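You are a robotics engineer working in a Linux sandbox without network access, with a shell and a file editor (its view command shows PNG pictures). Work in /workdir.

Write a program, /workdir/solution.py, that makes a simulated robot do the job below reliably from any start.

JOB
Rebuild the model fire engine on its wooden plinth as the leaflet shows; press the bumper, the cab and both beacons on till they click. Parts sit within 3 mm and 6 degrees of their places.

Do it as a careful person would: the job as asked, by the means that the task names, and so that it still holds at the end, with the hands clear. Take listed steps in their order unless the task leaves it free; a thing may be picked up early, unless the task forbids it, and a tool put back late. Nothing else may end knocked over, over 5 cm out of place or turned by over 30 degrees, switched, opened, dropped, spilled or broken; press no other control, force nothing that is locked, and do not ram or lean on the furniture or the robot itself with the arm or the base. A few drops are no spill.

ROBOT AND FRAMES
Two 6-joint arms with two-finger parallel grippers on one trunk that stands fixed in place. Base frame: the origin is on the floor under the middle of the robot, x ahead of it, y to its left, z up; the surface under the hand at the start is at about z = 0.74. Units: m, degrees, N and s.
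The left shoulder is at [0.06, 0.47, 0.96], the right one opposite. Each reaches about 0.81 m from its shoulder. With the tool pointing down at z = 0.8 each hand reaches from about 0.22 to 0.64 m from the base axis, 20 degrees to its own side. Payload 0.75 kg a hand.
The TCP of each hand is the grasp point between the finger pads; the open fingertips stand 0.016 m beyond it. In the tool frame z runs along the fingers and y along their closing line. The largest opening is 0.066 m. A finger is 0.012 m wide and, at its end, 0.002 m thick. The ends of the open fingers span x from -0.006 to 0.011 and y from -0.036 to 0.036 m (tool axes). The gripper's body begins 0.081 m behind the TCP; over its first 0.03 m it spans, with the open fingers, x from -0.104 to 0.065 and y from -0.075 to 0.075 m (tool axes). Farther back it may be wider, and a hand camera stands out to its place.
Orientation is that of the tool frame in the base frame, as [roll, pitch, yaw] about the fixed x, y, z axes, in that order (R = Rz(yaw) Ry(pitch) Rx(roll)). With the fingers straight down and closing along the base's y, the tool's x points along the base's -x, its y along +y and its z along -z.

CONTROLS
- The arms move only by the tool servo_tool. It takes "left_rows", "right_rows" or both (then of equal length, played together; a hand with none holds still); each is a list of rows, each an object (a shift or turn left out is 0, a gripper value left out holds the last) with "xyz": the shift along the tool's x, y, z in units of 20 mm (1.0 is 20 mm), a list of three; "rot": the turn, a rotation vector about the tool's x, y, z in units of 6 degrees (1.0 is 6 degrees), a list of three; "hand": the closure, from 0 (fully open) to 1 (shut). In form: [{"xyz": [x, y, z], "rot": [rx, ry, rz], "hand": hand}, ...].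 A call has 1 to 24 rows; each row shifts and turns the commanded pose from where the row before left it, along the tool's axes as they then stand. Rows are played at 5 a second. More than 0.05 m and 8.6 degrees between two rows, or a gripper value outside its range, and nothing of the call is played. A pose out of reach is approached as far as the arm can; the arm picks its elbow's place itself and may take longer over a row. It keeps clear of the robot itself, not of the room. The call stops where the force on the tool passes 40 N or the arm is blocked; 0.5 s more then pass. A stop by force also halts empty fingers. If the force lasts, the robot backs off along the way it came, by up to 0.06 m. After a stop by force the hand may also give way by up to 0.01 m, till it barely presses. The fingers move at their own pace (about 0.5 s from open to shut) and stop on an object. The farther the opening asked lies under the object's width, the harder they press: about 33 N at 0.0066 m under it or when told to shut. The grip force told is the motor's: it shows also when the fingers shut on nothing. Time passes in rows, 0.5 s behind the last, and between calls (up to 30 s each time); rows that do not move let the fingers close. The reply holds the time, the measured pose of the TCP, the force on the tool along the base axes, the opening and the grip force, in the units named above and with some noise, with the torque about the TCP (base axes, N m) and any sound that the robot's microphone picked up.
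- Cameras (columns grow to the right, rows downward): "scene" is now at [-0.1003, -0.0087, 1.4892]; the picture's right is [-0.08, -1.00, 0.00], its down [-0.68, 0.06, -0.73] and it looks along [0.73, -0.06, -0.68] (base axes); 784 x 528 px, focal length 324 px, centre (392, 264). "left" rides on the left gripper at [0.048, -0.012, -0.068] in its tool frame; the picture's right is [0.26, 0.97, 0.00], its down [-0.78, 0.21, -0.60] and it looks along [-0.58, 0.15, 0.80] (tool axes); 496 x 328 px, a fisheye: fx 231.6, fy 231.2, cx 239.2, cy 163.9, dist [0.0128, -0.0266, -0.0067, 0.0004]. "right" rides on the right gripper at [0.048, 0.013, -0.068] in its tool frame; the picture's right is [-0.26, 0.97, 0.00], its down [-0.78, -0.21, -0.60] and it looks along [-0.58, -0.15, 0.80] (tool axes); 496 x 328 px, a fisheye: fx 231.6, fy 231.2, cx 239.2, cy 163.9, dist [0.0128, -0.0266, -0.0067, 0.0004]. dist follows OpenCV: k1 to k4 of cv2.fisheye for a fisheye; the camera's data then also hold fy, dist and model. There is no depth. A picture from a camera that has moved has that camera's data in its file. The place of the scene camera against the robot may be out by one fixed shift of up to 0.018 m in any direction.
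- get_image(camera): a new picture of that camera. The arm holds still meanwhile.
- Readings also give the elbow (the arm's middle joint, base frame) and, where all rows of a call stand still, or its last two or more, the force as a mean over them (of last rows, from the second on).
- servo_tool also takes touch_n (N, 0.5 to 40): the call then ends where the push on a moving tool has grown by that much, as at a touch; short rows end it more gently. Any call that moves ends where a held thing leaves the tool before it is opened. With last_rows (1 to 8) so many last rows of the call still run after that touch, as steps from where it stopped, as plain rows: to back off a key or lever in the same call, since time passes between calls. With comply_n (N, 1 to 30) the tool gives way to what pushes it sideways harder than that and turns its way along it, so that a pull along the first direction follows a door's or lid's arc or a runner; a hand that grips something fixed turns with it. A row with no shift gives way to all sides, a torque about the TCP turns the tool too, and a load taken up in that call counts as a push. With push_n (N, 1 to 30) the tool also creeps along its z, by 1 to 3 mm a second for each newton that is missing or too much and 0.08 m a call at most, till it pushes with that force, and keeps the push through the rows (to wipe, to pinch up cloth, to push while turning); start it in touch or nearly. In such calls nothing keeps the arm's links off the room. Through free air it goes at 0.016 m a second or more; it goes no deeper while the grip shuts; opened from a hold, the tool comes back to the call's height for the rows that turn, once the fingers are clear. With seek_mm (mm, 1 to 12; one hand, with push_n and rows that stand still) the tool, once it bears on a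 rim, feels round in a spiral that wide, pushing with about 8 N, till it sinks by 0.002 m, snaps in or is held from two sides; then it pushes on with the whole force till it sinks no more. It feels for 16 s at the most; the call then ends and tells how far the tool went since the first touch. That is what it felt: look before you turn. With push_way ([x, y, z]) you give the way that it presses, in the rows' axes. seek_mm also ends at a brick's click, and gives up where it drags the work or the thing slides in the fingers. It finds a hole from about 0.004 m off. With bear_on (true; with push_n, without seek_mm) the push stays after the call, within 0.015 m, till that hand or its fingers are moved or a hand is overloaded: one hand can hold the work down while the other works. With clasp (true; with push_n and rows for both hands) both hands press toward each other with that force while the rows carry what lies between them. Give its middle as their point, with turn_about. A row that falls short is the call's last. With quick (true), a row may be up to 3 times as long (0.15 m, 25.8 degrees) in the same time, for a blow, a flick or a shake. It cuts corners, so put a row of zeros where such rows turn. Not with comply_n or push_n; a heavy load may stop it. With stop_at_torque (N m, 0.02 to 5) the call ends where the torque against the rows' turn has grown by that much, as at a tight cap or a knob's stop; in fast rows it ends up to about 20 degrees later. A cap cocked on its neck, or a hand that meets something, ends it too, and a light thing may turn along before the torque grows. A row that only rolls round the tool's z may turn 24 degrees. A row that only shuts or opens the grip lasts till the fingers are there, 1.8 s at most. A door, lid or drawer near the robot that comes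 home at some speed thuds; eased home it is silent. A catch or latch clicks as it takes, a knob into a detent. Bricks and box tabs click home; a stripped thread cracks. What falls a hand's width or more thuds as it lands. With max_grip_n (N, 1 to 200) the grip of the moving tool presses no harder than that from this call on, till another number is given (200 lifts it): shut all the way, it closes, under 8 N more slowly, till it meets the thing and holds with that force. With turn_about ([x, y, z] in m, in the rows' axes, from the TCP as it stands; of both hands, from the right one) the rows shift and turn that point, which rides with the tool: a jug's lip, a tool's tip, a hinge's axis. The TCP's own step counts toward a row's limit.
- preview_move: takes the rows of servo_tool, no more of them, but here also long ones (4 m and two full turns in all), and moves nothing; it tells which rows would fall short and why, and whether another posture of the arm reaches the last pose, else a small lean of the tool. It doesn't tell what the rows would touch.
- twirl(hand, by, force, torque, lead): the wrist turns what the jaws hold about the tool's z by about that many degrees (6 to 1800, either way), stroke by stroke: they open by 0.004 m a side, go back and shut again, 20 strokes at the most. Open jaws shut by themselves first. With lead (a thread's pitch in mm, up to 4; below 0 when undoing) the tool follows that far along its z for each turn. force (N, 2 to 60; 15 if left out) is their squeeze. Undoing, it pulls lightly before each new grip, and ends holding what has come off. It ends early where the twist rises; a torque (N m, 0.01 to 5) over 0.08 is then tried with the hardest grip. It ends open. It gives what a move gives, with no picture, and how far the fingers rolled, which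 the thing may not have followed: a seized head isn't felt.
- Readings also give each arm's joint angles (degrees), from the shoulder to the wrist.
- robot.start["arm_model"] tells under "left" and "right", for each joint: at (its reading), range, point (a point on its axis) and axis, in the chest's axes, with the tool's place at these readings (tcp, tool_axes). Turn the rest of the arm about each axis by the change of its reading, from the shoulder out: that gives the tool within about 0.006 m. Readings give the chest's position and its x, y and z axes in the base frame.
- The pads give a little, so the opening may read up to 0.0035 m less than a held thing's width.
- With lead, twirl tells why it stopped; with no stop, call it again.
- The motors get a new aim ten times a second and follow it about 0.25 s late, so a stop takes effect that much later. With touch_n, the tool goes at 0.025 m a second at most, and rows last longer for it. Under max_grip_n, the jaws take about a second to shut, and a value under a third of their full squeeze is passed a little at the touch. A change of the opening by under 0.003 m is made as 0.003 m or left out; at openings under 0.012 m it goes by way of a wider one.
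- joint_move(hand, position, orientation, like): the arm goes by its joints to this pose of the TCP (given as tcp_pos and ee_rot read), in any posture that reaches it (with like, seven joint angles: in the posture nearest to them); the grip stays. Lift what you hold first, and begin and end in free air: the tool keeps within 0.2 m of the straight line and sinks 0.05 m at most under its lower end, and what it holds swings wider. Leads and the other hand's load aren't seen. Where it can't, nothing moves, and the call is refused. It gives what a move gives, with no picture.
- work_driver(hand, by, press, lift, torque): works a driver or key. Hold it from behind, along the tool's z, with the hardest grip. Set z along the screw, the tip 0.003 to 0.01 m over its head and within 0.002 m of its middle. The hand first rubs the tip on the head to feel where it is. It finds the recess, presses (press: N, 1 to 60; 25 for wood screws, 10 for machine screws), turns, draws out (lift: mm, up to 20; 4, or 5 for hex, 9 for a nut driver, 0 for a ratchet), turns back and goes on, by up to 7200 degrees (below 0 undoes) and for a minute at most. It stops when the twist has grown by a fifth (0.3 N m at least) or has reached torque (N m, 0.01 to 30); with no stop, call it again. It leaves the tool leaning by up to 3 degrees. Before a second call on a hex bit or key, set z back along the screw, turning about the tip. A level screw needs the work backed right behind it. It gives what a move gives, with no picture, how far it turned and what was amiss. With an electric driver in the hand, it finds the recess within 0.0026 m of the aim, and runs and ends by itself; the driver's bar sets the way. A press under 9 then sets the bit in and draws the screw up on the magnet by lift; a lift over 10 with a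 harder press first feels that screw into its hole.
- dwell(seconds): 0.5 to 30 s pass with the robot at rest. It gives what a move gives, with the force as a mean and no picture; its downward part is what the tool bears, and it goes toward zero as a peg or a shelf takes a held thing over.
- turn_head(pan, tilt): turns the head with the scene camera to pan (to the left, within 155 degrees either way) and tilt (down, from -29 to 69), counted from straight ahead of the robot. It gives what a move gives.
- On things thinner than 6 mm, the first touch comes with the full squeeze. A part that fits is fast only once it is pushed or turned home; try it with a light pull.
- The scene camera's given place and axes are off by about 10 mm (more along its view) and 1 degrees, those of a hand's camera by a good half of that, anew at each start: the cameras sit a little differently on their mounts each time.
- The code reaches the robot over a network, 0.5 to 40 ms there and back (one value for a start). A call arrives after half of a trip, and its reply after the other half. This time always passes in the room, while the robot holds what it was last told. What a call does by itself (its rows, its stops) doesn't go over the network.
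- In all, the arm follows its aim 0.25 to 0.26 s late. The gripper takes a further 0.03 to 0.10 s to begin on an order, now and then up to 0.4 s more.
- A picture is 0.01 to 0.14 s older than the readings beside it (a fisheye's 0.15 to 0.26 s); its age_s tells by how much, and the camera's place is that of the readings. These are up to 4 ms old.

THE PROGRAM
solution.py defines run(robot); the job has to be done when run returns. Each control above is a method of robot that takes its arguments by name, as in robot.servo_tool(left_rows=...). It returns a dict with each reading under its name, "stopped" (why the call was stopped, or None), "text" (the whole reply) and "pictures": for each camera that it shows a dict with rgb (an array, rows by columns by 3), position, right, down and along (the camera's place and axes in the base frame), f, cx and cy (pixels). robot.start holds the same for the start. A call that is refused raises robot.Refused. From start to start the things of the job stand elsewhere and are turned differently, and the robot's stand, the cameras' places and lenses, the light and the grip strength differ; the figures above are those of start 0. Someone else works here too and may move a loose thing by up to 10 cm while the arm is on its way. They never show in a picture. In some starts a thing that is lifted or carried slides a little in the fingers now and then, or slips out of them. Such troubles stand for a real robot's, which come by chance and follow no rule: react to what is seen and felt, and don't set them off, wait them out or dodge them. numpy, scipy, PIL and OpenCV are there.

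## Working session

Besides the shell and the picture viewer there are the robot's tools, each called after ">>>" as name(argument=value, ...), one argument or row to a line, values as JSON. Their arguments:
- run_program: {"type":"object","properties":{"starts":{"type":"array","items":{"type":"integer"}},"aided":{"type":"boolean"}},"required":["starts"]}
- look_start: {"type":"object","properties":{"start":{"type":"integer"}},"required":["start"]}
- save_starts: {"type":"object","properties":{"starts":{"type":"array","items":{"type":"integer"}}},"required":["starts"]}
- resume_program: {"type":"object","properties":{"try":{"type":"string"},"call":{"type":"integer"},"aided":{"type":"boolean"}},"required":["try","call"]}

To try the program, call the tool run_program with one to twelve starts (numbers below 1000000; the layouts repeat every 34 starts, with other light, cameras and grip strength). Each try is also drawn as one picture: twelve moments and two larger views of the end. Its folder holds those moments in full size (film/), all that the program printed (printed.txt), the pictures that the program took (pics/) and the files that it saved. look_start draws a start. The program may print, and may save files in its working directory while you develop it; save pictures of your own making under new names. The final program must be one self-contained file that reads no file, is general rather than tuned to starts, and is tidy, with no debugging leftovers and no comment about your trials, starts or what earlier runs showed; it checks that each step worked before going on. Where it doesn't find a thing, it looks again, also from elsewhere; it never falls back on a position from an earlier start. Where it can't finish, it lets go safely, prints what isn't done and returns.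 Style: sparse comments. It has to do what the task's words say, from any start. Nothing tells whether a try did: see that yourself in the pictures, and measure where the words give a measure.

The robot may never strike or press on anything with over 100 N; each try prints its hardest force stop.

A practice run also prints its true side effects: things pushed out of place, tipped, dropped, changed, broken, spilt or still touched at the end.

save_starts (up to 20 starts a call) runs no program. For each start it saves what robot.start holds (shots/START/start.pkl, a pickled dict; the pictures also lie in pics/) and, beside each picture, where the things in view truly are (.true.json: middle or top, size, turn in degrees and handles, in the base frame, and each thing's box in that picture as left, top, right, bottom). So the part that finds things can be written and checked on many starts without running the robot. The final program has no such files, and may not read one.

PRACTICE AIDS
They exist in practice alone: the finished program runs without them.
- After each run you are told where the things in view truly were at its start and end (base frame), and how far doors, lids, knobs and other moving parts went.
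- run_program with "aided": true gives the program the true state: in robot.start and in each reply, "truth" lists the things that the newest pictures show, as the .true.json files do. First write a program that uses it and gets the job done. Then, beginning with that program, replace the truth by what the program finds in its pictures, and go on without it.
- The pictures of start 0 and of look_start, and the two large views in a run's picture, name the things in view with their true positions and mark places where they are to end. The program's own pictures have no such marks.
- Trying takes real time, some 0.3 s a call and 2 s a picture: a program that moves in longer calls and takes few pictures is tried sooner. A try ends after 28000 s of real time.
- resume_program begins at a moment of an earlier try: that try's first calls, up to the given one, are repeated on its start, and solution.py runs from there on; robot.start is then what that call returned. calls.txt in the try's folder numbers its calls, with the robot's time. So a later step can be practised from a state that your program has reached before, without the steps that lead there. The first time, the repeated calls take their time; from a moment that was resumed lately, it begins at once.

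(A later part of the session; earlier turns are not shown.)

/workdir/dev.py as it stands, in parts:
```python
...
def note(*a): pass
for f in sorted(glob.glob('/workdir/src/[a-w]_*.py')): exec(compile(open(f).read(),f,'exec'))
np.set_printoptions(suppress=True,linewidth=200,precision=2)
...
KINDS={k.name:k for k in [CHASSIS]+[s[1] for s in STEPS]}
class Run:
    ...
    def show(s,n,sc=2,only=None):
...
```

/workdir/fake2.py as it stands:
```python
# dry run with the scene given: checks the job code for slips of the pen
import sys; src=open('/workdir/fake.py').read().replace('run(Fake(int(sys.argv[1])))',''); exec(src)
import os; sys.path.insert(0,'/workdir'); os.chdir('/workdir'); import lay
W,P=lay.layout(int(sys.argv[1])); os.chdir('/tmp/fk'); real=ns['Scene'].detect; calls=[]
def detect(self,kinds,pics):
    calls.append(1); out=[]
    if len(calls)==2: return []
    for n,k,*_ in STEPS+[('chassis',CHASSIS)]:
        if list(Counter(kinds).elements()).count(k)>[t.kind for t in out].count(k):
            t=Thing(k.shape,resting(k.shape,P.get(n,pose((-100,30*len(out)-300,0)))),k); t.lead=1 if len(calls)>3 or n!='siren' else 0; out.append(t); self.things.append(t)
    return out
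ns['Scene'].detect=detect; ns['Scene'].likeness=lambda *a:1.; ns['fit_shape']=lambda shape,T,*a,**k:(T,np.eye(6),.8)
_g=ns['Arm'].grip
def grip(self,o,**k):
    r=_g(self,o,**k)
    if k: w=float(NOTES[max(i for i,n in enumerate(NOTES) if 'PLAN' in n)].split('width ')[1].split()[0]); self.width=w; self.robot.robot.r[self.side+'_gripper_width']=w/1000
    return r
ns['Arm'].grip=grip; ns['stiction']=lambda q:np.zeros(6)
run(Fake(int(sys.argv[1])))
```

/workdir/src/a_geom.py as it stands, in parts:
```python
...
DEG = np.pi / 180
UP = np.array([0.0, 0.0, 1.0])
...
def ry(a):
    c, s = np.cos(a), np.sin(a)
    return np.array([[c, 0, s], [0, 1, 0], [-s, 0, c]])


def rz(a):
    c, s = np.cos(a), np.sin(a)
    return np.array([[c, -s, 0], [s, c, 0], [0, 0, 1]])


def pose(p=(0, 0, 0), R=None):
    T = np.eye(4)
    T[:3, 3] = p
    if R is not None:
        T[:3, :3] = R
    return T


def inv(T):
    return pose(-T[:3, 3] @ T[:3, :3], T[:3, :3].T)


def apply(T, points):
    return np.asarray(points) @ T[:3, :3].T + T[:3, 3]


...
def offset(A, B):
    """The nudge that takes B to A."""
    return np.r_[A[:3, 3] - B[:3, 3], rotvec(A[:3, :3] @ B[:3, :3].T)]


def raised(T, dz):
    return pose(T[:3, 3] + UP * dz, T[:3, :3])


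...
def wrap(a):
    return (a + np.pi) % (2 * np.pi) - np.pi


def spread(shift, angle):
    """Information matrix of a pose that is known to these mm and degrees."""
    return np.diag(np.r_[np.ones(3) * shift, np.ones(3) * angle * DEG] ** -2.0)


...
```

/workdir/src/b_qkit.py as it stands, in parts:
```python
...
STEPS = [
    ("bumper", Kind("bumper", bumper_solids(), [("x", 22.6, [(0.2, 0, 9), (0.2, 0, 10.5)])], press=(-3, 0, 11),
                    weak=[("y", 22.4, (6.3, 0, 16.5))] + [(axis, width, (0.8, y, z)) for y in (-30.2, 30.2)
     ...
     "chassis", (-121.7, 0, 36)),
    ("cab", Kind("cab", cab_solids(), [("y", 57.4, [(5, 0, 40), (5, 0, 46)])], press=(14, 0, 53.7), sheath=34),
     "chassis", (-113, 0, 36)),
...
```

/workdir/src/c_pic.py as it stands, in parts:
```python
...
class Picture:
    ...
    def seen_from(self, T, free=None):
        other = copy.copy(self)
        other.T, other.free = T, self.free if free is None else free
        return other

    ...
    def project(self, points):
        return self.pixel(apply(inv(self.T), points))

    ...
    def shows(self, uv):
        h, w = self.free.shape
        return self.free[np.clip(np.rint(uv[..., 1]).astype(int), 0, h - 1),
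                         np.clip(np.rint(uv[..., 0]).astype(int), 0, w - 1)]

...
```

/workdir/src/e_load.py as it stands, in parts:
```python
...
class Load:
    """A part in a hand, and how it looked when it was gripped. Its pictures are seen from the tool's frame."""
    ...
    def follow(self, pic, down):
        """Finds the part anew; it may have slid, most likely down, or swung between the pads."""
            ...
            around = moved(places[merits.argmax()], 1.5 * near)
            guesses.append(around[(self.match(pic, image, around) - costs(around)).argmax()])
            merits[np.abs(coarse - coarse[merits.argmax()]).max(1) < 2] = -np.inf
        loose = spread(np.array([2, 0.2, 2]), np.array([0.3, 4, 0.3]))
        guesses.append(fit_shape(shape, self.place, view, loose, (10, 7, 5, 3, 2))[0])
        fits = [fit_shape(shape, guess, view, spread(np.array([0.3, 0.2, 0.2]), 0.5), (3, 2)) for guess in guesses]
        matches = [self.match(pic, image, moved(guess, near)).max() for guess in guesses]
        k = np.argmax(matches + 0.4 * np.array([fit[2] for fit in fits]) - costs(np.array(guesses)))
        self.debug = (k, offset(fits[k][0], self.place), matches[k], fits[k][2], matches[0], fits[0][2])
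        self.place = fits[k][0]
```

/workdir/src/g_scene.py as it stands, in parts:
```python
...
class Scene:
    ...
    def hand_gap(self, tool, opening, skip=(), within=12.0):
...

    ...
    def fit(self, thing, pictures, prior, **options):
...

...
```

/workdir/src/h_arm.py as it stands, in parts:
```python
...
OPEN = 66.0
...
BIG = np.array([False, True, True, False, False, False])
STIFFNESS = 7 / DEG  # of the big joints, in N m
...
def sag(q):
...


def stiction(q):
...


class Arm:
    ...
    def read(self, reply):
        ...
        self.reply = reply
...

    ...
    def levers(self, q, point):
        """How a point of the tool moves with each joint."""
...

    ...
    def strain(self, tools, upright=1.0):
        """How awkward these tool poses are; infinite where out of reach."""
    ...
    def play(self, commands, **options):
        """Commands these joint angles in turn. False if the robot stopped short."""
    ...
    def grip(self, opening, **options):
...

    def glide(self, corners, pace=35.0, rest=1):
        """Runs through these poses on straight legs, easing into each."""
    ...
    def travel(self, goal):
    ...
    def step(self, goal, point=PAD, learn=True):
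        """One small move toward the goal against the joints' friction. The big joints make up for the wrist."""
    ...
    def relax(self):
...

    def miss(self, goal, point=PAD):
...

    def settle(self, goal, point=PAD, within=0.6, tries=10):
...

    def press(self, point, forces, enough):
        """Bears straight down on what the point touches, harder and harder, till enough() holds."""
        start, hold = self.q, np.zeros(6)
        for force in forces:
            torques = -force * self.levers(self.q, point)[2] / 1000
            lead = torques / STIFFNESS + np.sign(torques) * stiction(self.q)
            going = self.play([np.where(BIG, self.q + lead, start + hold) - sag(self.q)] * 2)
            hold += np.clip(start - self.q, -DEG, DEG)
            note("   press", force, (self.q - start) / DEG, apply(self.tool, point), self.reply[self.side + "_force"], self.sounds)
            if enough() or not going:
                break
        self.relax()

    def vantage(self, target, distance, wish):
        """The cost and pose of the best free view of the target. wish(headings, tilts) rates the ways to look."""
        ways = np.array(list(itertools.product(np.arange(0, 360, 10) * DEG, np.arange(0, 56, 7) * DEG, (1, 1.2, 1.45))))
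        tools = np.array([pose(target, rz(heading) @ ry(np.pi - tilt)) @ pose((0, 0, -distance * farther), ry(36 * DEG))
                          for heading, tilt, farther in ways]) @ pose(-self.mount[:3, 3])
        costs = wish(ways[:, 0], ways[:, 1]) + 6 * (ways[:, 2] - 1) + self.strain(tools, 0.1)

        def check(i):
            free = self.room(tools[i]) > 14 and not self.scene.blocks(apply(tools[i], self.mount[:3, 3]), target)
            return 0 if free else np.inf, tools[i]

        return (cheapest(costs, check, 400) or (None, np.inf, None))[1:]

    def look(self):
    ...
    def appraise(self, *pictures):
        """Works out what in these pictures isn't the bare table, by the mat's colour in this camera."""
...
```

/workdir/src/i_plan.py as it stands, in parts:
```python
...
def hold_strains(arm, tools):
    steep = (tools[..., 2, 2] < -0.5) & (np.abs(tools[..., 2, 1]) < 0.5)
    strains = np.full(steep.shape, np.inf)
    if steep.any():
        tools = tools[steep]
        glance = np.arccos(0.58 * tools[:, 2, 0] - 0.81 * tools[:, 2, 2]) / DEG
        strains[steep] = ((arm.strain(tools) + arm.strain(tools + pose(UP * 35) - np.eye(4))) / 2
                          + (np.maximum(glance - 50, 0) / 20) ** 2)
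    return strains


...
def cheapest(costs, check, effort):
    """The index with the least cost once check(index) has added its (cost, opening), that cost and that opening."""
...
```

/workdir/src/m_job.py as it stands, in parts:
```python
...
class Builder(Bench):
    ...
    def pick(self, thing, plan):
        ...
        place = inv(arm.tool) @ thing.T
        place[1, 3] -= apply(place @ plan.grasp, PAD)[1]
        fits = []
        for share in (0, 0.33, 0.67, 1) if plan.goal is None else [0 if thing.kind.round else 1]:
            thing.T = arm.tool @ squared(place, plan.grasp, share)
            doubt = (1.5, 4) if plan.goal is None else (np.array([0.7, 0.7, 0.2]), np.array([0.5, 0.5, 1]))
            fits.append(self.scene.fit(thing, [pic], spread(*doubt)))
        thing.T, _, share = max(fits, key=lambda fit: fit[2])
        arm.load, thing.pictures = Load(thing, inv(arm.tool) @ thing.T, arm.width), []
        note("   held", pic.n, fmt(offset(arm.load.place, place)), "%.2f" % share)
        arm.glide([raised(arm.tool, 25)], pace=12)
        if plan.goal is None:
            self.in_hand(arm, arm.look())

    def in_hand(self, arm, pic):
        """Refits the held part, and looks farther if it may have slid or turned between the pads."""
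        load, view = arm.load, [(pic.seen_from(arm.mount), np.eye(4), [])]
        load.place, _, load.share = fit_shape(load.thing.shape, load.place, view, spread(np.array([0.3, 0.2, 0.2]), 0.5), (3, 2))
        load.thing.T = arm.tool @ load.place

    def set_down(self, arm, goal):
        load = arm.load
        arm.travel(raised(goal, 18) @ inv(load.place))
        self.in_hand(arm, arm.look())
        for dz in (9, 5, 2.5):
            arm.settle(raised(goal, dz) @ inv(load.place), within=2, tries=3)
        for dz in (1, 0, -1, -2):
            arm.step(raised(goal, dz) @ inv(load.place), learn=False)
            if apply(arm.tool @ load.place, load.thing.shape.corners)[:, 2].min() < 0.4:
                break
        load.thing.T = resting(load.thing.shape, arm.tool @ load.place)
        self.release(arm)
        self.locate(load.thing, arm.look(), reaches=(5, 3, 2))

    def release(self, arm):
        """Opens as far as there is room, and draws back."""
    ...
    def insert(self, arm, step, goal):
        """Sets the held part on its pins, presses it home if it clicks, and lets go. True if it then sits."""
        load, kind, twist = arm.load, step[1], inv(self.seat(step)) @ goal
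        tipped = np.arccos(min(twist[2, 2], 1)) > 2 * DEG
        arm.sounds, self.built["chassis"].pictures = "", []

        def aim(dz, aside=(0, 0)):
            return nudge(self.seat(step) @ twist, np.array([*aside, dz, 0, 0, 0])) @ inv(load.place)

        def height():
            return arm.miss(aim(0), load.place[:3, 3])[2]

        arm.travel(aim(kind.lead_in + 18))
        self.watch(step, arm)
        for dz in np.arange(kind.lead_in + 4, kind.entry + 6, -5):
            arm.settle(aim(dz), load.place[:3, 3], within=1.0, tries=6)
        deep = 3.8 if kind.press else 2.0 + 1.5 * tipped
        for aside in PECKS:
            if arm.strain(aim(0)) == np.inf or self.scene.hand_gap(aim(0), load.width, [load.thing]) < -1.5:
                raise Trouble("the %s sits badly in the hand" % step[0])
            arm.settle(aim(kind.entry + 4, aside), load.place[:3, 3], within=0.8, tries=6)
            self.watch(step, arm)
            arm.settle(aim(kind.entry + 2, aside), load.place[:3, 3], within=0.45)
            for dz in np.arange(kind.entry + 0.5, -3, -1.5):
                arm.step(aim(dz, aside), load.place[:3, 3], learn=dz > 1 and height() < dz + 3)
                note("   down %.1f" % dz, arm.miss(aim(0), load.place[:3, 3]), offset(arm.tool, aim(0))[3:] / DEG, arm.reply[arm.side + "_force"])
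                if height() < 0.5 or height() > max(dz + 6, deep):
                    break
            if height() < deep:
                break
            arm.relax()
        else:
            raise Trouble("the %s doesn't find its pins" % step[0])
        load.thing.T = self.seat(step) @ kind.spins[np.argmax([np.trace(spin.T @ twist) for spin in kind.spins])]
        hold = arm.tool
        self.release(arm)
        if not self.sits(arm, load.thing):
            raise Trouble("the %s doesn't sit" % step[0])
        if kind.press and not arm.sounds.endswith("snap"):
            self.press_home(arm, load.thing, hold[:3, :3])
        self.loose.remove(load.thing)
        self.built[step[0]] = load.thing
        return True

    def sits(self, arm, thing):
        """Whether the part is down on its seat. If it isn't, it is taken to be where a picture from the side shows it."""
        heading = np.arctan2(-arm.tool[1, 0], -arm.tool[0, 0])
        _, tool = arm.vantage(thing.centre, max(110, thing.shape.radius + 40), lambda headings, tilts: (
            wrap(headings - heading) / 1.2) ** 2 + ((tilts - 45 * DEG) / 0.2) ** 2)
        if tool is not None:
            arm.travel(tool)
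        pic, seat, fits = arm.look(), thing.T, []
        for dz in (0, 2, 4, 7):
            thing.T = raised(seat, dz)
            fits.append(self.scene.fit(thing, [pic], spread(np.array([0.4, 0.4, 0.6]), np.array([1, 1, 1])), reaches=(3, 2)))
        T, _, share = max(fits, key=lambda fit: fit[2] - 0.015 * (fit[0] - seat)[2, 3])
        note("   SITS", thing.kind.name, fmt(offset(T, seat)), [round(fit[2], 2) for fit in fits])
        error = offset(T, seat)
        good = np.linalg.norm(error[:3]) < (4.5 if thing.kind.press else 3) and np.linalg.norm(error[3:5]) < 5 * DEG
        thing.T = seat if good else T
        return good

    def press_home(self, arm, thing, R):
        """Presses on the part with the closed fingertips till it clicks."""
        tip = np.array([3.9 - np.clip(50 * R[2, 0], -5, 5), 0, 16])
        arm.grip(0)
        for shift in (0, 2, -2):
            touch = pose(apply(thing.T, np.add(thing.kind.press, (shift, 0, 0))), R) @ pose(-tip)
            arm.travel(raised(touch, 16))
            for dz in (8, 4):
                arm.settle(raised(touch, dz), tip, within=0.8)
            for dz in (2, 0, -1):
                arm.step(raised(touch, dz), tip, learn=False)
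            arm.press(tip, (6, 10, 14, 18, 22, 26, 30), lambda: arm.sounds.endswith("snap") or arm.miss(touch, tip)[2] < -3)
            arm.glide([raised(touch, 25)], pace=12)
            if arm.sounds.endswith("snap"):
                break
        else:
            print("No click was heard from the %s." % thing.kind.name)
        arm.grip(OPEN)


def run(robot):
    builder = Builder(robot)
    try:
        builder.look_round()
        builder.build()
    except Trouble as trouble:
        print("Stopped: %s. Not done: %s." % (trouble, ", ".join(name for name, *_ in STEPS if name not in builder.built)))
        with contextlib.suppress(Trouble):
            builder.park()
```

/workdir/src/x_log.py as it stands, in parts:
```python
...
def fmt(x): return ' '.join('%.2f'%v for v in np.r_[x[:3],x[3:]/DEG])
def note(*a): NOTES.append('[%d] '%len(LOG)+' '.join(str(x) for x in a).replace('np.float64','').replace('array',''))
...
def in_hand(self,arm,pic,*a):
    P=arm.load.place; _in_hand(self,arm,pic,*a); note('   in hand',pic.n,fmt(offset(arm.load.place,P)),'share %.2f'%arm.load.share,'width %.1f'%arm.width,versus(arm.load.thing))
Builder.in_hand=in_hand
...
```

```bash
cd /workdir && python3 - <<'EOF'
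def sub(f,a,b,n=1):
    s=open('/workdir/src/'+f).read(); assert s.count(a)>=1,(f,a); open('/workdir/src/'+f,'w').write(s.replace(a,b))
def cut(f,a,b,new):
    s=open('/workdir/src/'+f).read(); i=s.index(a); j=s.index(b,i); open('/workdir/src/'+f,'w').write(s[:i]+new+s[j:])
open('/workdir/ed.py','w').write('''def sub(f,a,b):
    s=open('/workdir/src/'+f).read(); assert s.count(a)==1,(f,a,s.count(a)); open('/workdir/src/'+f,'w').write(s.replace(a,b))
def cut(f,a,b,new):
    s=open('/workdir/src/'+f).read(); i=s.index(a); j=s.index(b,i) if b else len(s); open('/workdir/src/'+f,'w').write(s[:i]+new+s[j:])
''')
sub('e_load.py','''        self.debug = (k, offset(fits[k][0], self.place), matches[k], fits[k][2], matches[0], fits[0][2])
''','''        note("   follow", k, "match %.2f/%.2f share %.2f/%.2f" % (matches[k], matches[0], fits[k][2], fits[0][2]))
''')
sub('i_plan.py','np.arccos(0.58 * tools[:, 2, 0] - 0.81 * tools[:, 2, 2])','np.arccos(0.58 * tools[:, 2, 0] - 0.81 * tools[:, 2, 2])')
sub('m_job.py','Load(thing, inv(arm.tool) @ thing.T, arm.width), []','Load(thing, inv(arm.tool) @ thing.T, arm.width, pic.seen_from(arm.mount)), []')
cut('m_job.py','    def in_hand(self','    def set_down','''    def in_hand(self, arm, pic):
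        arm.load.follow(pic.seen_from(arm.mount), -arm.tool[2, :3])
        arm.load.thing.T = arm.tool @ arm.load.place

''')
sub('m_job.py','deep = 3.8 if kind.press else 2.0 + 1.5 * tipped','deep = min(kind.entry, 7.3) - 2.2')
sub('m_job.py','''        tipped = np.arccos(min(twist[2, 2], 1)) > 2 * DEG
''','')
sub('m_job.py','height() > max(dz + 6, deep)','height() > dz + 5.2 and (dz < kind.entry - 3 or height() < kind.entry + 4)')
sub('m_job.py','''        hold = arm.tool
        self.release(arm)''','''        self.release(arm)''')
sub('m_job.py','self.press_home(arm, load.thing, hold[:3, :3])','self.press_home(arm, load.thing)')
cut('m_job.py','    def sits(self','def run(robot)','''    def sits(self, arm, thing):
        """Whether a picture from the side shows the part on its seat. If not, it is taken to be where it shows."""
        long = thing.shape.size[0] > 80
        way = thing.T[:2, 1] if long else -arm.tool[:2, 0]
        heading, period = np.arctan2(way[1], way[0]), 1 + long
        _, tool = arm.vantage(thing.centre, max(110, thing.shape.radius + 30), lambda headings, tilts: (
            wrap(period * (headings - heading)) / 1.2) ** 2 + ((tilts - 48 * DEG) / 0.2) ** 2)
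        if tool is not None:
            arm.travel(tool)
        pic, seat, fits = arm.appraise(arm.look()), thing.T, []
        for dz in (0, 2, 4, 7):
            thing.T = raised(seat, dz)
            fits.append(self.scene.fit(thing, [pic], spread(np.array([0.4, 0.4, 0.6]), np.array([1, 1, 1])), reaches=(3, 2)))
        T, _, share = max(fits, key=lambda fit: fit[2] - 0.15 * ((fit[0] - seat)[2, 3] > 3))
        note("   SITS", thing.kind.name, fmt(offset(T, seat)), [round(fit[2], 2) for fit in fits])
        error = offset(T, seat)
        good = np.linalg.norm(error[:3]) < 5
        thing.T = seat if good else T
        return good

    def press_home(self, arm, thing):
        """Presses on the part with the closed fingertips till it clicks."""
        spot = apply(thing.T, thing.kind.press)
        ways = np.array([rz(toward) @ ry(np.pi - lean) @ rz(spin) for toward in np.arange(-60, 61, 20) * DEG
                         for lean in np.arange(0, 50, 6) * DEG for spin in np.arange(0, 360, 15) * DEG])
        tips = np.array([(3.9 - np.clip(50 * R[2, 0], -5, 5), -np.clip(50 * R[2, 1], -1.5, 1.5), 16) for R in ways])
        tools = np.array([pose(spot, R) @ pose(-tip) for R, tip in zip(ways, tips)])
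        costs = arm.strain(tools, 2) + arm.strain(tools + pose(UP * 25) - np.eye(4), 2)
        arm.grip(0)
        for _ in range(8):
            found = cheapest(costs, lambda i: (0.3 * max(4 - self.scene.hand_gap(tools[i], 0, [thing], 4), 0) ** 2, 0), 400)
            if found is None or arm.sounds.endswith("snap"):
                break
            touch, tip = tools[found[0]], tips[found[0]]
            note("   PRESS", thing.kind.name, touch[:3, 2], touch[:3, 0], "%.1f" % found[1])
            costs += np.abs(ways - touch[:3, :3]).max((1, 2)) < 0.6
            arm.travel(raised(touch, 16))
            arm.look()
            for dz in (8, 4):
                arm.settle(raised(touch, dz), tip, within=0.6)
            for dz in (2, 0, -1):
                arm.step(raised(touch, dz), tip, learn=False)
            arm.press(tip, lambda: arm.sounds.endswith("snap") or arm.miss(touch, tip)[2] < -3)
            arm.glide([raised(touch, 25)], pace=12)
        if not arm.sounds.endswith("snap"):
            print("No click was heard from the %s." % thing.kind.name)
        arm.grip(OPEN)


''')
cut('h_arm.py','    def press(self','    def vantage','''    def press(self, point, enough):
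        """Bears straight down on what the point touches, harder and harder and with a little rocking, till enough() holds."""
        start, hold = self.q, np.zeros(6)
        rocking = np.array([(0, 0, 0, a, b, 0) for a, b in ((1, 0), (0, 1), (-1, 0), (0, -1), (0, 0))]) * 0.6 * DEG
        for force, sway in ((6, 0), (10, 0), (14, 0), (18, 0), (18, 1), (22, 0), (26, 0), (26, 1), (30, 0)):
            torques = -force * self.levers(self.q, point)[2] / 1000
            lead = torques / STIFFNESS + np.sign(torques) * stiction(self.q)
            going = self.play(np.where(BIG, self.q + lead, start + hold) - sag(self.q) + (rocking if sway else np.zeros((2, 6))))
            hold += np.clip(start - self.q, -DEG, DEG)
            note("   press", force, sway, (self.q - start) / DEG, apply(self.tool, point), self.reply[self.side + "_force"], self.sounds)
            if enough() or not going:
                break
        self.relax()

''')
sub('b_qkit.py','press=(14, 0, 53.7)','press=(0, 0, 53.7)')
sub('b_qkit.py','press=(-3, 0, 11)','press=(-1.5, 0, 11)')
sub('x_log.py',"'share %.2f'%arm.load.share,","")
EOF
./mk.sh x_log && time python3 fake2.py 18 | tail -5
```

```text
No click was heard from the bumper.
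No click was heard from the cab.
No click was heard from the beacon.
No click was heard from the beacon.
built 16 calls 1206 pictures 158 troubles []
real	0m38.134s
user	0m37.884s
sys	0m0.516s
```

>>> run_program(
  starts=[35,36,37,38],
  aided=true,
)

```text
start 35: the program ran to its end; ended at 2232 s after 2197 calls; force stops 1, the hardest at 40 N; side effects: none; picture: runs/018_start35/film.png
truly, at the start (base frame, m): fire engine chassis middle [0.59, -0.062, 0.784], turned -90.0 degrees; headlight panel middle [0.737, 0.249, 0.749], turned -99.0 degrees; brass bell middle [0.585, 0.207, 0.756], turned 18.0 degrees; siren middle [0.678, 0.177, 0.758], turned 5.0 degrees; cab interior middle [0.633, 0.35, 0.765], turned 143.0 degrees; engine cover middle [0.502, 0.245, 0.761], turned 149.0 degrees; tool locker middle [0.674, -0.367, 0.755], turned 16.0 degrees; yellow ladder middle [0.586, -0.421, 0.755], turned 71.0 degrees; boom cradle middle [0.437, -0.353, 0.767], turned -115.0 degrees; boom turret middle [0.441, -0.266, 0.764], turned 26.0 degrees; main boom middle [0.488, 0.074, 0.758], turned -103.0 degrees; basket boom middle [0.378, -0.16, 0.754], turned 89.0 degrees; rescue basket middle [0.468, -0.488, 0.76], turned -122.0 degrees; front bumper middle [0.654, 0.269, 0.756], turned -51.0 degrees; fire engine cab middle [0.426, 0.351, 0.778], turned 26.0 degrees; amber beacon middle [0.375, 0.233, 0.755], turned -53.0 degrees
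truly, at the end (base frame, m): fire engine chassis middle [0.594, -0.063, 0.784], turned -91.0 degrees; headlight panel middle [0.596, 0.095, 0.8], turned 89.0 degrees; siren middle [0.566, 0.1, 0.8], turned -90.0 degrees; cab interior middle [0.595, 0.059, 0.801], turned -90.0 degrees; engine cover middle [0.594, -0.006, 0.809], turned 89.0 degrees; tool locker middle [0.565, -0.102, 0.819], turned 89.0 degrees; yellow ladder middle [0.621, -0.103, 0.819], turned 89.0 degrees; boom cradle middle [0.594, -0.037, 0.831], turned -91.0 degrees; boom turret middle [0.592, -0.193, 0.828], turned 179.0 degrees; main boom middle [0.593, -0.108, 0.848], turned -91.0 degrees; basket boom middle [0.593, -0.125, 0.858], turned -91.0 degrees; rescue basket middle [0.591, -0.225, 0.868], turned 89.0 degrees; front bumper middle [0.596, 0.101, 0.788], turned -90.0 degrees; fire engine cab middle [0.595, 0.05, 0.814], turned -91.0 degrees; amber beacon middle [0.579, 0.06, 0.845], turned 104.0 degrees
built 16 calls 2197 pictures 203 troubles [" bell the bell isn't where it was", " bell the bell isn't where it was", ' bell the bell sits badly in the hand', " cab the cab doesn't find its pins"]

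start 36: the program ran to its end; ended at 59 s after 44 calls; force stops 0; side effects: none; picture: runs/018_start36/film.png
truly, at the start (base frame, m): fire engine chassis middle [0.511, -0.047, 0.784], turned -90.0 degrees; headlight panel middle [0.711, 0.176, 0.749], turned 1.0 degrees; siren middle [0.597, 0.186, 0.758], turned 79.0 degrees; cab interior middle [0.333, 0.152, 0.765], turned 57.0 degrees; engine cover middle [0.306, 0.258, 0.761], turned -113.0 degrees; tool locker middle [0.633, -0.386, 0.752], turned -148.0 degrees; yellow ladder middle [0.524, -0.31, 0.755], turned 142.0 degrees; boom cradle middle [0.512, -0.462, 0.767], turned 147.0 degrees; boom turret middle [0.374, -0.297, 0.764], turned 57.0 degrees; main boom middle [0.401, -0.052, 0.758], turned -88.0 degrees; basket boom middle [0.324, -0.12, 0.754], turned 93.0 degrees; rescue basket middle [0.387, -0.364, 0.76], turned 71.0 degrees; front bumper middle [0.629, 0.29, 0.753], turned 25.0 degrees; fire engine cab middle [0.418, 0.376, 0.778], turned 40.0 degrees; amber beacon middle [0.34, 0.329, 0.755], turned -50.0 degrees; amber beacon middle [0.412, -0.184, 0.755], turned -129.0 degrees
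truly, at the end (base frame, m): fire engine chassis middle [0.511, -0.047, 0.784], turned -90.0 degrees; headlight panel middle [0.711, 0.176, 0.749], turned 1.0 degrees; brass bell middle [0.552, 0.232, 0.756], turned 147.0 degrees; siren middle [0.597, 0.186, 0.758], turned 79.0 degrees; cab interior middle [0.333, 0.152, 0.765], turned 57.0 degrees; engine cover middle [0.306, 0.258, 0.761], turned -113.0 degrees; tool locker middle [0.633, -0.386, 0.752], turned -148.0 degrees; yellow ladder middle [0.524, -0.31, 0.755], turned 142.0 degrees; boom cradle middle [0.512, -0.462, 0.767], turned 147.0 degrees; boom turret middle [0.374, -0.297, 0.764], turned 57.0 degrees; main boom middle [0.401, -0.052, 0.758], turned -88.0 degrees; basket boom middle [0.324, -0.12, 0.754], turned 93.0 degrees; rescue basket middle [0.387, -0.364, 0.76], turned 71.0 degrees; front bumper middle [0.629, 0.29, 0.753], turned 25.0 degrees; fire engine cab middle [0.418, 0.376, 0.778], turned 40.0 degrees; amber beacon middle [0.34, 0.329, 0.755], turned -50.0 degrees
Stopped: no free way for the right hand. Not done: bumper, headlight panel, siren, bell, interior, cab, left beacon, right beacon, engine cover, cradle, ladder, locker, turret, main boom, basket boom, basket.
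built -1 calls 44 pictures 12 troubles []

start 37: the program ran to its end; ended at 614 s after 530 calls; force stops 0; side effects: none; picture: runs/018_start37/film.png
truly, at the start (base frame, m): fire engine chassis middle [0.454, -0.076, 0.784], turned -92.0 degrees; headlight panel middle [0.58, 0.254, 0.744], turned 59.0 degrees; brass bell middle [0.525, 0.229, 0.756], turned 162.0 degrees; siren middle [0.531, -0.079, 0.758], turned 166.0 degrees; cab interior middle [0.318, 0.177, 0.765], turned -9.0 degrees; engine cover middle [0.381, 0.176, 0.761], turned -131.0 degrees; tool locker middle [0.533, -0.177, 0.755], turned -89.0 degrees; yellow ladder middle [0.485, -0.313, 0.755], turned 10.0 degrees; boom cradle middle [0.29, -0.316, 0.767], turned -83.0 degrees; boom turret middle [0.274, -0.41, 0.764], turned -52.0 degrees; main boom middle [0.344, -0.078, 0.758], turned -89.0 degrees; basket boom middle [0.274, -0.086, 0.754], turned -91.0 degrees; rescue basket middle [0.36, -0.443, 0.76], turned 18.0 degrees; front bumper middle [0.45, 0.27, 0.756], turned -175.0 degrees; fire engine cab middle [0.475, 0.375, 0.776], turned 0.0 degrees; amber beacon middle [0.346, 0.226, 0.755], turned 22.0 degrees
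truly, at the end (base frame, m): fire engine chassis middle [0.454, -0.076, 0.784], turned -92.0 degrees; headlight panel middle [0.432, 0.265, 0.752], turned 158.0 degrees; brass bell middle [0.525, 0.229, 0.756], turned 162.0 degrees; cab interior middle [0.317, 0.177, 0.765], turned -9.0 degrees; engine cover middle [0.38, 0.176, 0.761], turned -131.0 degrees; tool locker middle [0.533, -0.177, 0.755], turned -89.0 degrees; yellow ladder middle [0.485, -0.313, 0.755], turned 10.0 degrees; boom cradle middle [0.29, -0.316, 0.767], turned -83.0 degrees; boom turret middle [0.275, -0.467, 0.764], turned -51.0 degrees; main boom middle [0.344, -0.078, 0.758], turned -89.0 degrees; basket boom middle [0.274, -0.086, 0.754], turned -91.0 degrees; rescue basket middle [0.36, -0.443, 0.76], turned 18.0 degrees; front bumper middle [0.459, 0.087, 0.788], turned -92.0 degrees; fire engine cab middle [0.475, 0.376, 0.776], turned -1.0 degrees; amber beacon middle [0.346, 0.226, 0.755], turned 22.0 degrees; amber beacon middle [0.359, 0.099, 0.755], turned -120.0 degrees
Stopped: the headlight panel won't go on. Not done: headlight panel, siren, bell, interior, cab, left beacon, right beacon, engine cover, cradle, ladder, locker, turret, main boom, basket boom, basket.
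built 1 calls 530 pictures 83 troubles []

start 38: the program ran to its end; ended at 1678 s after 1547 calls; force stops 0; side effects: none; picture: runs/018_start38/film.png
truly, at the start (base frame, m): fire engine chassis middle [0.509, -0.1, 0.784], turned -91.0 degrees; headlight panel middle [0.482, 0.272, 0.757], turned 105.0 degrees; brass bell middle [0.571, 0.238, 0.756], turned -98.0 degrees; siren middle [0.623, 0.221, 0.746], turned 74.0 degrees; cab interior middle [0.431, 0.194, 0.765], turned -49.0 degrees; engine cover middle [0.407, 0.067, 0.761], turned 101.0 degrees; tool locker middle [0.728, -0.367, 0.747], turned -86.0 degrees; yellow ladder middle [0.644, -0.331, 0.747], turned 26.0 degrees; boom cradle middle [0.314, -0.303, 0.767], turned 128.0 degrees; boom turret middle [0.336, -0.227, 0.764], turned -178.0 degrees; main boom middle [0.397, -0.387, 0.758], turned -2.0 degrees; basket boom middle [0.325, -0.072, 0.754], turned -90.0 degrees; rescue basket middle [0.488, -0.462, 0.76], turned 91.0 degrees; front bumper middle [0.591, -0.11, 0.756], turned 178.0 degrees; fire engine cab middle [0.371, 0.34, 0.778], turned 138.0 degrees; amber beacon middle [0.378, 0.209, 0.755], turned 122.0 degrees
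truly, at the end (base frame, m): fire engine chassis middle [0.509, -0.099, 0.784], turned -90.0 degrees; headlight panel middle [0.51, 0.059, 0.8], turned -89.0 degrees; brass bell middle [0.54, 0.064, 0.799], turned 37.0 degrees; siren middle [0.401, 0.0, 0.755], turned 54.0 degrees; cab interior middle [0.51, 0.022, 0.801], turned -90.0 degrees; engine cover middle [0.51, -0.042, 0.809], turned 90.0 degrees; tool locker middle [0.481, -0.139, 0.819], turned 90.0 degrees; boom cradle middle [0.509, -0.073, 0.831], turned 90.0 degrees; boom turret middle [0.508, -0.229, 0.828], turned 180.0 degrees; main boom middle [0.509, -0.144, 0.848], turned -90.0 degrees; basket boom middle [0.509, -0.161, 0.858], turned -90.0 degrees; rescue basket middle [0.509, -0.261, 0.868], turned -90.0 degrees; front bumper middle [0.511, 0.065, 0.788], turned -90.0 degrees; fire engine cab middle [0.51, 0.014, 0.814], turned -91.0 degrees; amber beacon middle [0.494, 0.023, 0.845], turned -95.0 degrees
built 16 calls 1547 pictures 175 troubles [' siren the grip on the siren missed', " bell the bell isn't where it was"]
```

```bash
cd /workdir && echo 36 && tail -8 runs/018_start36/notes.txt | cut -c1-200; echo 37; grep -E "find|found|PLAN|TROUBLE|RESULT|gripped|locate" runs/018_start37/notes.txt | cut -c1-170 | head -60
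```

```text
36
[11]    look left 2 True -19.01 28.19 -1.42 2.52 1.18 1.32
[17]    look left 4 True 1.40 -1.96 0.80 -0.25 -0.08 0.05
[44] cpu 9
37
[75] find 19 1 of 1 []
[75]    found chassis [72.  0. 36.] 1.47 0.77 
[75]    find took 1 s
[75] find 19 15 of 16 [('cover', ([ -9., 250.,  13.]), (1.37), (0.15)), ('basket boom', ([-109.,  -15.,    6.]), (1.34), (0.14)), ('panel', ([187., 334.,  -1.]), (0.95), 
[90] find 23 15 of 16 [('panel', ([187., 334.,  -0.]), (1.07), (0.03))]
[99] find 25 16 of 16 [('panel', ([187., 335.,  -1.]), (1.23), (0.07)), ('siren', ([150.,  -2.,  10.]), (0.8), (0.15))]
[108] find 27 16 of 16 [('siren', ([151.,  -0.,  10.]), (1.03), (0.25))]
[114] find 28 16 of 16 []
[114]    found turret [ -98. -340.   17.] 1.66 1.00 TRUTH [  3.4 -55.8  -0.5] yaw -87 tilt 0/0
[114]    find took 36 s
[114] PLAN bumper left cost 1.1 width 22.6 opening 38.6 [ 57.1  346.86   8.68] -> [ 72.52 164.42  31.02] True [ 0. -0. -1.]
[119]    locate 32 -0.06 -0.01 0.00 0.00 -0.01 0.03 share 0.73 TRUTH [ 0.5 -0.4 -0.5] yaw -1 tilt 0/0
[125]    locate 33 -0.05 -0.11 -0.00 0.00 -0.01 -0.15 share 0.71 TRUTH [ 0.6 -0.3 -0.5] yaw -1 tilt 0/0
[131]    gripped 22.0 26.4
[170]    RESULT bumper 37 True TRUTH [-0.3 -0.1  1.4] yaw -0 tilt 0/0
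[199] PLAN headlight panel left cost 46.7 width 39.4 opening 47.4 [189.3  335.1   -3.68] -> [ 49.23 336.64   4.6 ] False [-0. -0. -1.]
[203]    locate 39 -0.06 0.09 -0.02 -0.00 0.00 -0.31 share 0.61 TRUTH [-1.3 -0.8 -0.2] yaw -108 tilt 90/90
[215]    locate 40 0.19 0.04 -0.01 -0.00 0.00 0.21 share 0.59 TRUTH [-0.5 -0.8 -0.2] yaw -127 tilt 90/90
[223]    gripped 38.800000000000004 25.4
[247]    locate 43 -0.58 0.29 -0.00 0.00 0.00 -0.13 share 0.84 TRUTH [ 0.7  0.1 -0.2] yaw 127 tilt 90/90
[247] PLAN headlight panel left cost 45.5 width 39.4 opening 55.4 [ 40.09 339.79   4.35] -> [ 49.23 336.64   4.6 ] False [-0.  0. -1.]
[250]    locate 44 -0.00 0.01 -0.00 0.00 0.00 -0.06 share 0.83 TRUTH [ 0.7  0.1 -0.2] yaw 127 tilt 90/90
[258]    locate 45 -0.02 -0.03 -0.00 0.00 0.00 0.07 share 0.81 TRUTH [ 0.7  0.1 -0.2] yaw 127 tilt 90/90
[263]    gripped 38.800000000000004 25.8
[281]    locate 48 0.03 -0.33 -0.00 0.00 0.00 -0.12 share 0.82 TRUTH [-0.1  0.1 -0.2] yaw 127 tilt 90/90
[281] PLAN headlight panel left cost 45.5 width 39.4 opening 55.4 [ 39.87 339.73   4.35] -> [ 49.23 336.64   4.6 ] False [-0.  0. -1.]
[284]    locate 49 0.02 0.02 -0.00 0.00 0.00 -0.13 share 0.81 TRUTH [-0.1  0.1 -0.2] yaw 127 tilt 90/90
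[290]    locate 50 -0.02 0.01 -0.00 0.00 0.00 0.13 share 0.81 TRUTH [-0.1  0.1 -0.2] yaw 127 tilt 90/90
[296]    gripped 38.800000000000004 25.9
[314]    locate 53 0.09 0.05 0.00 0.00 0.00 0.40 share 0.83 TRUTH [ 0.5  0.1 -0.2] yaw 127 tilt 90/90
[314] PLAN headlight panel left cost 45.5 width 39.4 opening 55.4 [ 40.23 339.8    4.35] -> [ 49.23 336.64   4.6 ] False [-0.  0. -1.]
[317]    locate 54 0.01 0.00 0.00 0.00 0.00 0.09 share 0.83 TRUTH [ 0.5  0.1 -0.2] yaw 127 tilt 90/90
[322]    locate 55 -0.02 -0.00 -0.00 0.00 0.00 0.07 share 0.82 TRUTH [ 0.5  0.1 -0.2] yaw 127 tilt 90/90
[327]    gripped 38.800000000000004 25.7
[346]    locate 58 0.15 -0.37 0.00 0.00 0.00 -0.07 share 0.83 TRUTH [ 0.6 -0.2 -0.2] yaw 127 tilt 90/90
[346] PLAN headlight panel left cost 45.5 width 39.4 opening 55.4 [ 39.15 340.12   4.35] -> [ 49.23 336.64   4.6 ] False [-0.  0. -1.]
[349]    locate 59 0.00 -0.02 0.00 0.00 0.00 -0.04 share 0.81 TRUTH [ 0.6 -0.2 -0.2] yaw 127 tilt 90/90
[361]    locate 60 0.01 -0.01 -0.00 0.00 0.00 0.07 share 0.81 TRUTH [ 0.6 -0.2 -0.2] yaw 127 tilt 90/90
[366]    gripped 39.5 25.7
[384]    locate 63 0.59 -0.34 0.00 0.00 0.00 0.05 share 0.81 TRUTH [ 0.5 -0.4 -0.2] yaw 127 tilt 90/90
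[384] PLAN headlight panel left cost 45.5 width 39.4 opening 55.4 [ 39.32 339.28   4.35] -> [ 49.23 336.64   4.6 ] False [-0.  0. -1.]
[387]    locate 64 0.04 0.05 0.00 0.00 0.00 0.07 share 0.81 TRUTH [ 0.4 -0.4 -0.2] yaw 127 tilt 90/90
[393]    locate 65 0.01 -0.00 -0.00 0.00 0.00 0.15 share 0.81 TRUTH [ 0.4 -0.4 -0.2] yaw 127 tilt 90/90
[402]    gripped 38.800000000000004 25.9
[422]    locate 68 0.12 -0.01 0.00 0.00 0.00 -0.01 share 0.81 TRUTH [ 0.1 -0.5 -0.2] yaw 127 tilt 90/90
[422] PLAN headlight panel left cost 45.5 width 39.4 opening 55.4 [ 40.66 340.37   4.35] -> [ 49.23 336.64   4.6 ] False [-0.  0. -1.]
[425]    locate 69 -0.00 0.01 0.00 0.00 0.00 0.21 share 0.80 TRUTH [ 0.1 -0.4 -0.2] yaw 127 tilt 90/90
[436]    locate 70 0.02 0.06 -0.00 0.00 0.00 0.06 share 0.80 TRUTH [ 0.1 -0.5 -0.2] yaw 127 tilt 90/90
[443]    gripped 38.800000000000004 26.1
[462]    locate 73 -0.36 -0.08 -0.00 0.00 0.00 -0.17 share 0.80 TRUTH [-0.3 -0.6 -0.2] yaw 127 tilt 90/90
[462] PLAN headlight panel left cost 45.5 width 39.4 opening 55.4 [ 40.03 340.51   4.35] -> [ 49.23 336.64   4.6 ] False [-0.  0. -1.]
[465]    locate 74 -0.00 0.03 0.00 0.00 0.00 -0.01 share 0.80 TRUTH [-0.3 -0.7 -0.2] yaw 127 tilt 90/90
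[471]    locate 75 -0.03 0.02 -0.00 0.00 0.00 0.18 share 0.81 TRUTH [-0.2 -0.7 -0.2] yaw 127 tilt 90/90
[477]    gripped 38.800000000000004 26.2
[497]    locate 78 -0.50 0.34 -0.00 0.00 0.00 0.11 share 0.80 TRUTH [-0.1  0.2 -0.2] yaw 127 tilt 90/90
[497] PLAN headlight panel left cost 45.5 width 39.4 opening 55.4 [ 38.81 340.69   4.35] -> [ 49.23 336.64   4.6 ] False [-0.  0. -1.]
[500]    locate 79 -0.02 0.10 0.00 0.00 0.00 -0.10 share 0.81 TRUTH [-0.1  0.  -0.2] yaw 127 tilt 90/90
[505]    locate 80 -0.01 0.00 0.00 0.00 0.00 0.05 share 0.80 TRUTH [-0.1  0.  -0.2] yaw 127 tilt 90/90
[511]    gripped 38.800000000000004 26.6
[529]    locate 83 -0.23 0.45 -0.00 0.00 0.00 0.06 share 0.84 TRUTH [-0.1 -0.7 -0.2] yaw 127 tilt 90/90
```

```bash
cd /workdir && cat > u5.py <<'EOF'
# when did a thing move (truth)?
from dev import *
r=Run(sys.argv[1]); last={}
for i,(name,kw,d) in enumerate(r.log):
    for t in d.get('truth') or []:
        if sys.argv[2] in t['name']:
            c=np.r_[np.array(t['centre'])*1000,t['yaw'],t.get('tilt',0)]
            if t['name'] not in last or np.abs(c-last[t['name']][1])[:3].max()>float(sys.argv[3]) : print(i+1,name,c.round(),'prev seen',last.get(t['name'],[0])[0],[p['n'] for p in (d.get('pictures') or {}).values()])
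            last[t['name']]=(i+1,c)
EOF
python3 u5.py 018_start37 turret 2; python3 - <<'EOF'
from dev import *
r=Run('018_start36')
for i,(name,kw,d) in enumerate(r.log):
    if i>33: print(i+1,name,d.get('right_tcp_pos'),d.get('right_ee_rot'))
print(r.extra['easel'][:3,3])
for n,x in r.shots.items(): print(n,x['side'],(x['T']@inv(x['mount']))[:3,3].round())
EOF
echo; grep -E "find|found|PLAN|TROUBLE|RESULT|gripped|locate|hand |held|SITS" runs/018_start38/notes.txt | awk '/PLAN siren/{f=1} /PLAN bell/{exit} f' | cut -c1-170 | head -60
```

```text
1 joint_move [ 274. -410.  764.  -52.    0.] prev seen 0 []
69 servo_tool [ 274. -423.  764.  -52.    0.] prev seen 68 []
70 dwell [ 275. -467.  764.  -51.    0.] prev seen 69 []
35 get_image None None
36 servo_tool [0.2906, -0.481, 0.9926] [179.9, 0.0, 179.9]
37 dwell [0.2906, -0.481, 0.9926] [179.9, 0.0, 179.9]
38 get_image None None
39 servo_tool [0.2906, -0.481, 0.9926] [179.9, 0.0, 179.9]
40 dwell [0.2906, -0.481, 0.9927] [179.9, 0.0, 179.9]
41 get_image None None
42 servo_tool [0.2906, -0.481, 0.9927] [179.9, 0.0, 179.9]
43 servo_tool [0.2906, -0.4811, 0.9928] [179.9, 0.0, 179.9]
44 servo_tool [0.2906, -0.4811, 0.9928] [179.9, 0.0, 179.9]
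[230. -58.  -8.]
2 left [-158.  414.  131.]
3 left [  4. 402. 132.]
4 left [152. 410. 110.]
5 left [162. 322. 104.]
6 left [ 89. 338. 104.]
7 left [ 16. 164. 145.]
8 left [-80.  94. 122.]
9 left [-95. 182. 118.]
10 left [ 18. 243. 118.]
11 left [-51. 342.  96.]
12 left [-51. 342.  95.]

[346] PLAN siren left cost 8.3 width 14.5 opening 32.0 [186.08 282.16   1.52] -> [ 59.96 359.97   0.05] False [ 0.24 -0.09 -0.97]
[349]    locate 58 -0.00 -0.28 0.00 -0.00 0.00 0.01 share 0.43 TRUTH [ 0.7 -0.8 -3.2] yaw 4 tilt 90/0
[359]    locate 59 0.17 -0.12 0.00 0.00 -0.00 -0.10 share 0.45 TRUTH [ 0.5 -0.7 -3.2] yaw 4 tilt 90/0
[365]    gripped 11.299999999999999 23.2
[366] TROUBLE siren the grip on the siren missed
[368] find 0 0 of 1 []
[372] find 1 1 of 1 [('siren', ([185., 282.,   2.]), (1.46), (0.11))]
[376] find 2 1 of 1 [('siren', ([184., 284.,   2.]), (1.09), (0.05))]
[379] find 3 1 of 1 []
[379]    found siren [184. 284.   2.] 1.03 0.02 TRUTH [ 2.8 -2.6 -3.2] yaw -15 tilt 90/0
[379]    find took 3 s
[379] PLAN siren left cost 8.3 width 14.5 opening 32.0 [184.01 283.68   1.52] -> [ 60.04 360.03   0.05] False [ 0.26 -0.   -0.97]
[382]    locate 63 0.28 -0.17 0.00 -0.00 -0.00 -0.35 share 0.39 TRUTH [ 2.5 -2.4 -3.2] yaw -15 tilt 90/0
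[387]    locate 64 0.11 0.36 -0.00 -0.00 -0.00 -0.18 share 0.40 TRUTH [ 2.4 -2.8 -3.2] yaw -15 tilt 90/0
[397]    gripped 12.6 20.5
[399]    held 65 -0.10 0.08 -0.03 -0.53 0.01 -0.53 0.50
[403]    in hand 66 0.12 -0.01 -0.04 -0.01 0.67 0.00 width 12.5 TRUTH [-2.5  1.1 -3.4] yaw -1 tilt 93/0
[419]    locate 67 -0.65 -0.04 -0.00 0.00 -0.00 -0.11 share 0.38 TRUTH [-2.1  1.  -3.2] yaw -1 tilt 90/0
[419] PLAN siren left cost 2.5 width 14.5 opening 32.0 [ 59.01 360.78   9.52] -> [ 46.51 122.92  41.83] True [ 0.17 -0.2  -0.97]
[422]    locate 68 -0.19 1.22 0.00 -0.00 0.00 -0.64 share 0.43 TRUTH [-1.9 -0.3 -3.2] yaw -1 tilt 90/0
[427]    locate 69 -0.07 0.06 0.00 0.00 -0.00 -0.16 share 0.39 TRUTH [-1.8 -0.3 -3.2] yaw -1 tilt 90/0
[433]    gripped 13.5 22.9
[435]    held 70 0.06 0.00 -0.01 0.11 -0.01 -0.06 0.38
[439]    in hand 71 0.09 0.01 -0.03 0.01 0.13 0.00 width 13.5 TRUTH [-0.6 -0.6 -2.7] yaw -1 tilt 93/0
[443]    in hand 72 0.03 0.00 0.01 0.00 0.09 -0.00 width 13.5 TRUTH [ 0.  -0.3 -3. ] yaw -0 tilt 93/0
[459]    in hand 73 0.00 0.00 -0.00 0.00 -0.00 -0.00 width 13.4 TRUTH [-0.5 -0.1 -3. ] yaw 0 tilt 93/0
[478]    in hand 74 -0.44 0.00 -0.15 0.00 0.00 0.00 width 13.4 TRUTH [-0.5 -0.3 -3.1] yaw 0 tilt 93/0
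[495]    in hand 75 0.01 0.00 0.00 0.00 -0.01 -0.00 width 13.4 TRUTH [-0.3 -0.5 -2.8] yaw 0 tilt 94/0
[507]    in hand 76 -0.01 0.00 -0.00 0.00 -0.00 0.00 width 13.4 TRUTH [-0.2 -0.8 -2.9] yaw -0 tilt 93/0
[528]    in hand 77 0.30 -0.00 0.15 0.00 0.04 0.00 width 13.4 TRUTH [-0.9 -0.2 -2.8] yaw -0 tilt 93/0
[549]    in hand 78 -0.51 0.00 -0.16 -0.00 -0.01 0.00 width 13.4 TRUTH [-0.3 -0.1 -3.5] yaw -0 tilt 93/0
[567]    in hand 79 -0.29 -0.00 -0.22 -0.00 0.41 -0.00 width 13.4 TRUTH [-1.3 -0.1 -3.1] yaw 0 tilt 93/0
[589]    SITS siren 0.01 0.02 2.02 0.01 0.01 -0.02 [0.22, 0.22, 0.18, 0.15]
[589]    RESULT siren 80 True TRUTH [-79.5 -64.8 -44. ] yaw 145 tilt 83/0
```

```bash
cd /workdir && cat > t10.py <<'EOF'
# crops round a kind's estimated pose: t10.py kind run:n[:r] ...
from dev import *
ims=[]; H=int(os.environ.get('H',32)); runs={}
for a in sys.argv[2:]:
    d,n=a.split(':')[:2]; n=int(n); d=d.replace('_','_start'); r=runs[d]=runs.get(d) or Run(d); x=r.shots[n]; pic=r.pic(n,False); k=KINDS[sys.argv[1]]
    Ts=[T for kk,T in r.shots[n]['things'] if kk==k.name] or [T for kk,T in r.shots[n+1]['things'] if kk==k.name]
    c=pic.project(apply(Ts[0],k.shape.middle)); sc=200//H
    im=r.show(n,sc,only=() if a.count(':')>1 else (k.name,)); c=(c*sc).astype(int); im=np.pad(im,((200,200),(200,200),(0,0)))
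    ims.append(im[c[1]+200-H*sc:c[1]+200+H*sc,c[0]+200-H*sc:c[0]+200+H*sc])
ims+=[0*ims[0]]*(-len(ims)%4)
cv2.imwrite('v/a.png',np.vstack([np.hstack(ims[i:i+4]) for i in range(0,len(ims),4)])[:,:,::-1])
EOF
python3 t10.py siren 018_38:58:r 018_38:59:r 018_38:59 018_38:64:r 018_38:67:r 018_38:68:r 018_38:69:r 018_38:69 017_25:45:r 017_10:58:r 017_6:41:r 018_38:80
```

```text
(no output)
```

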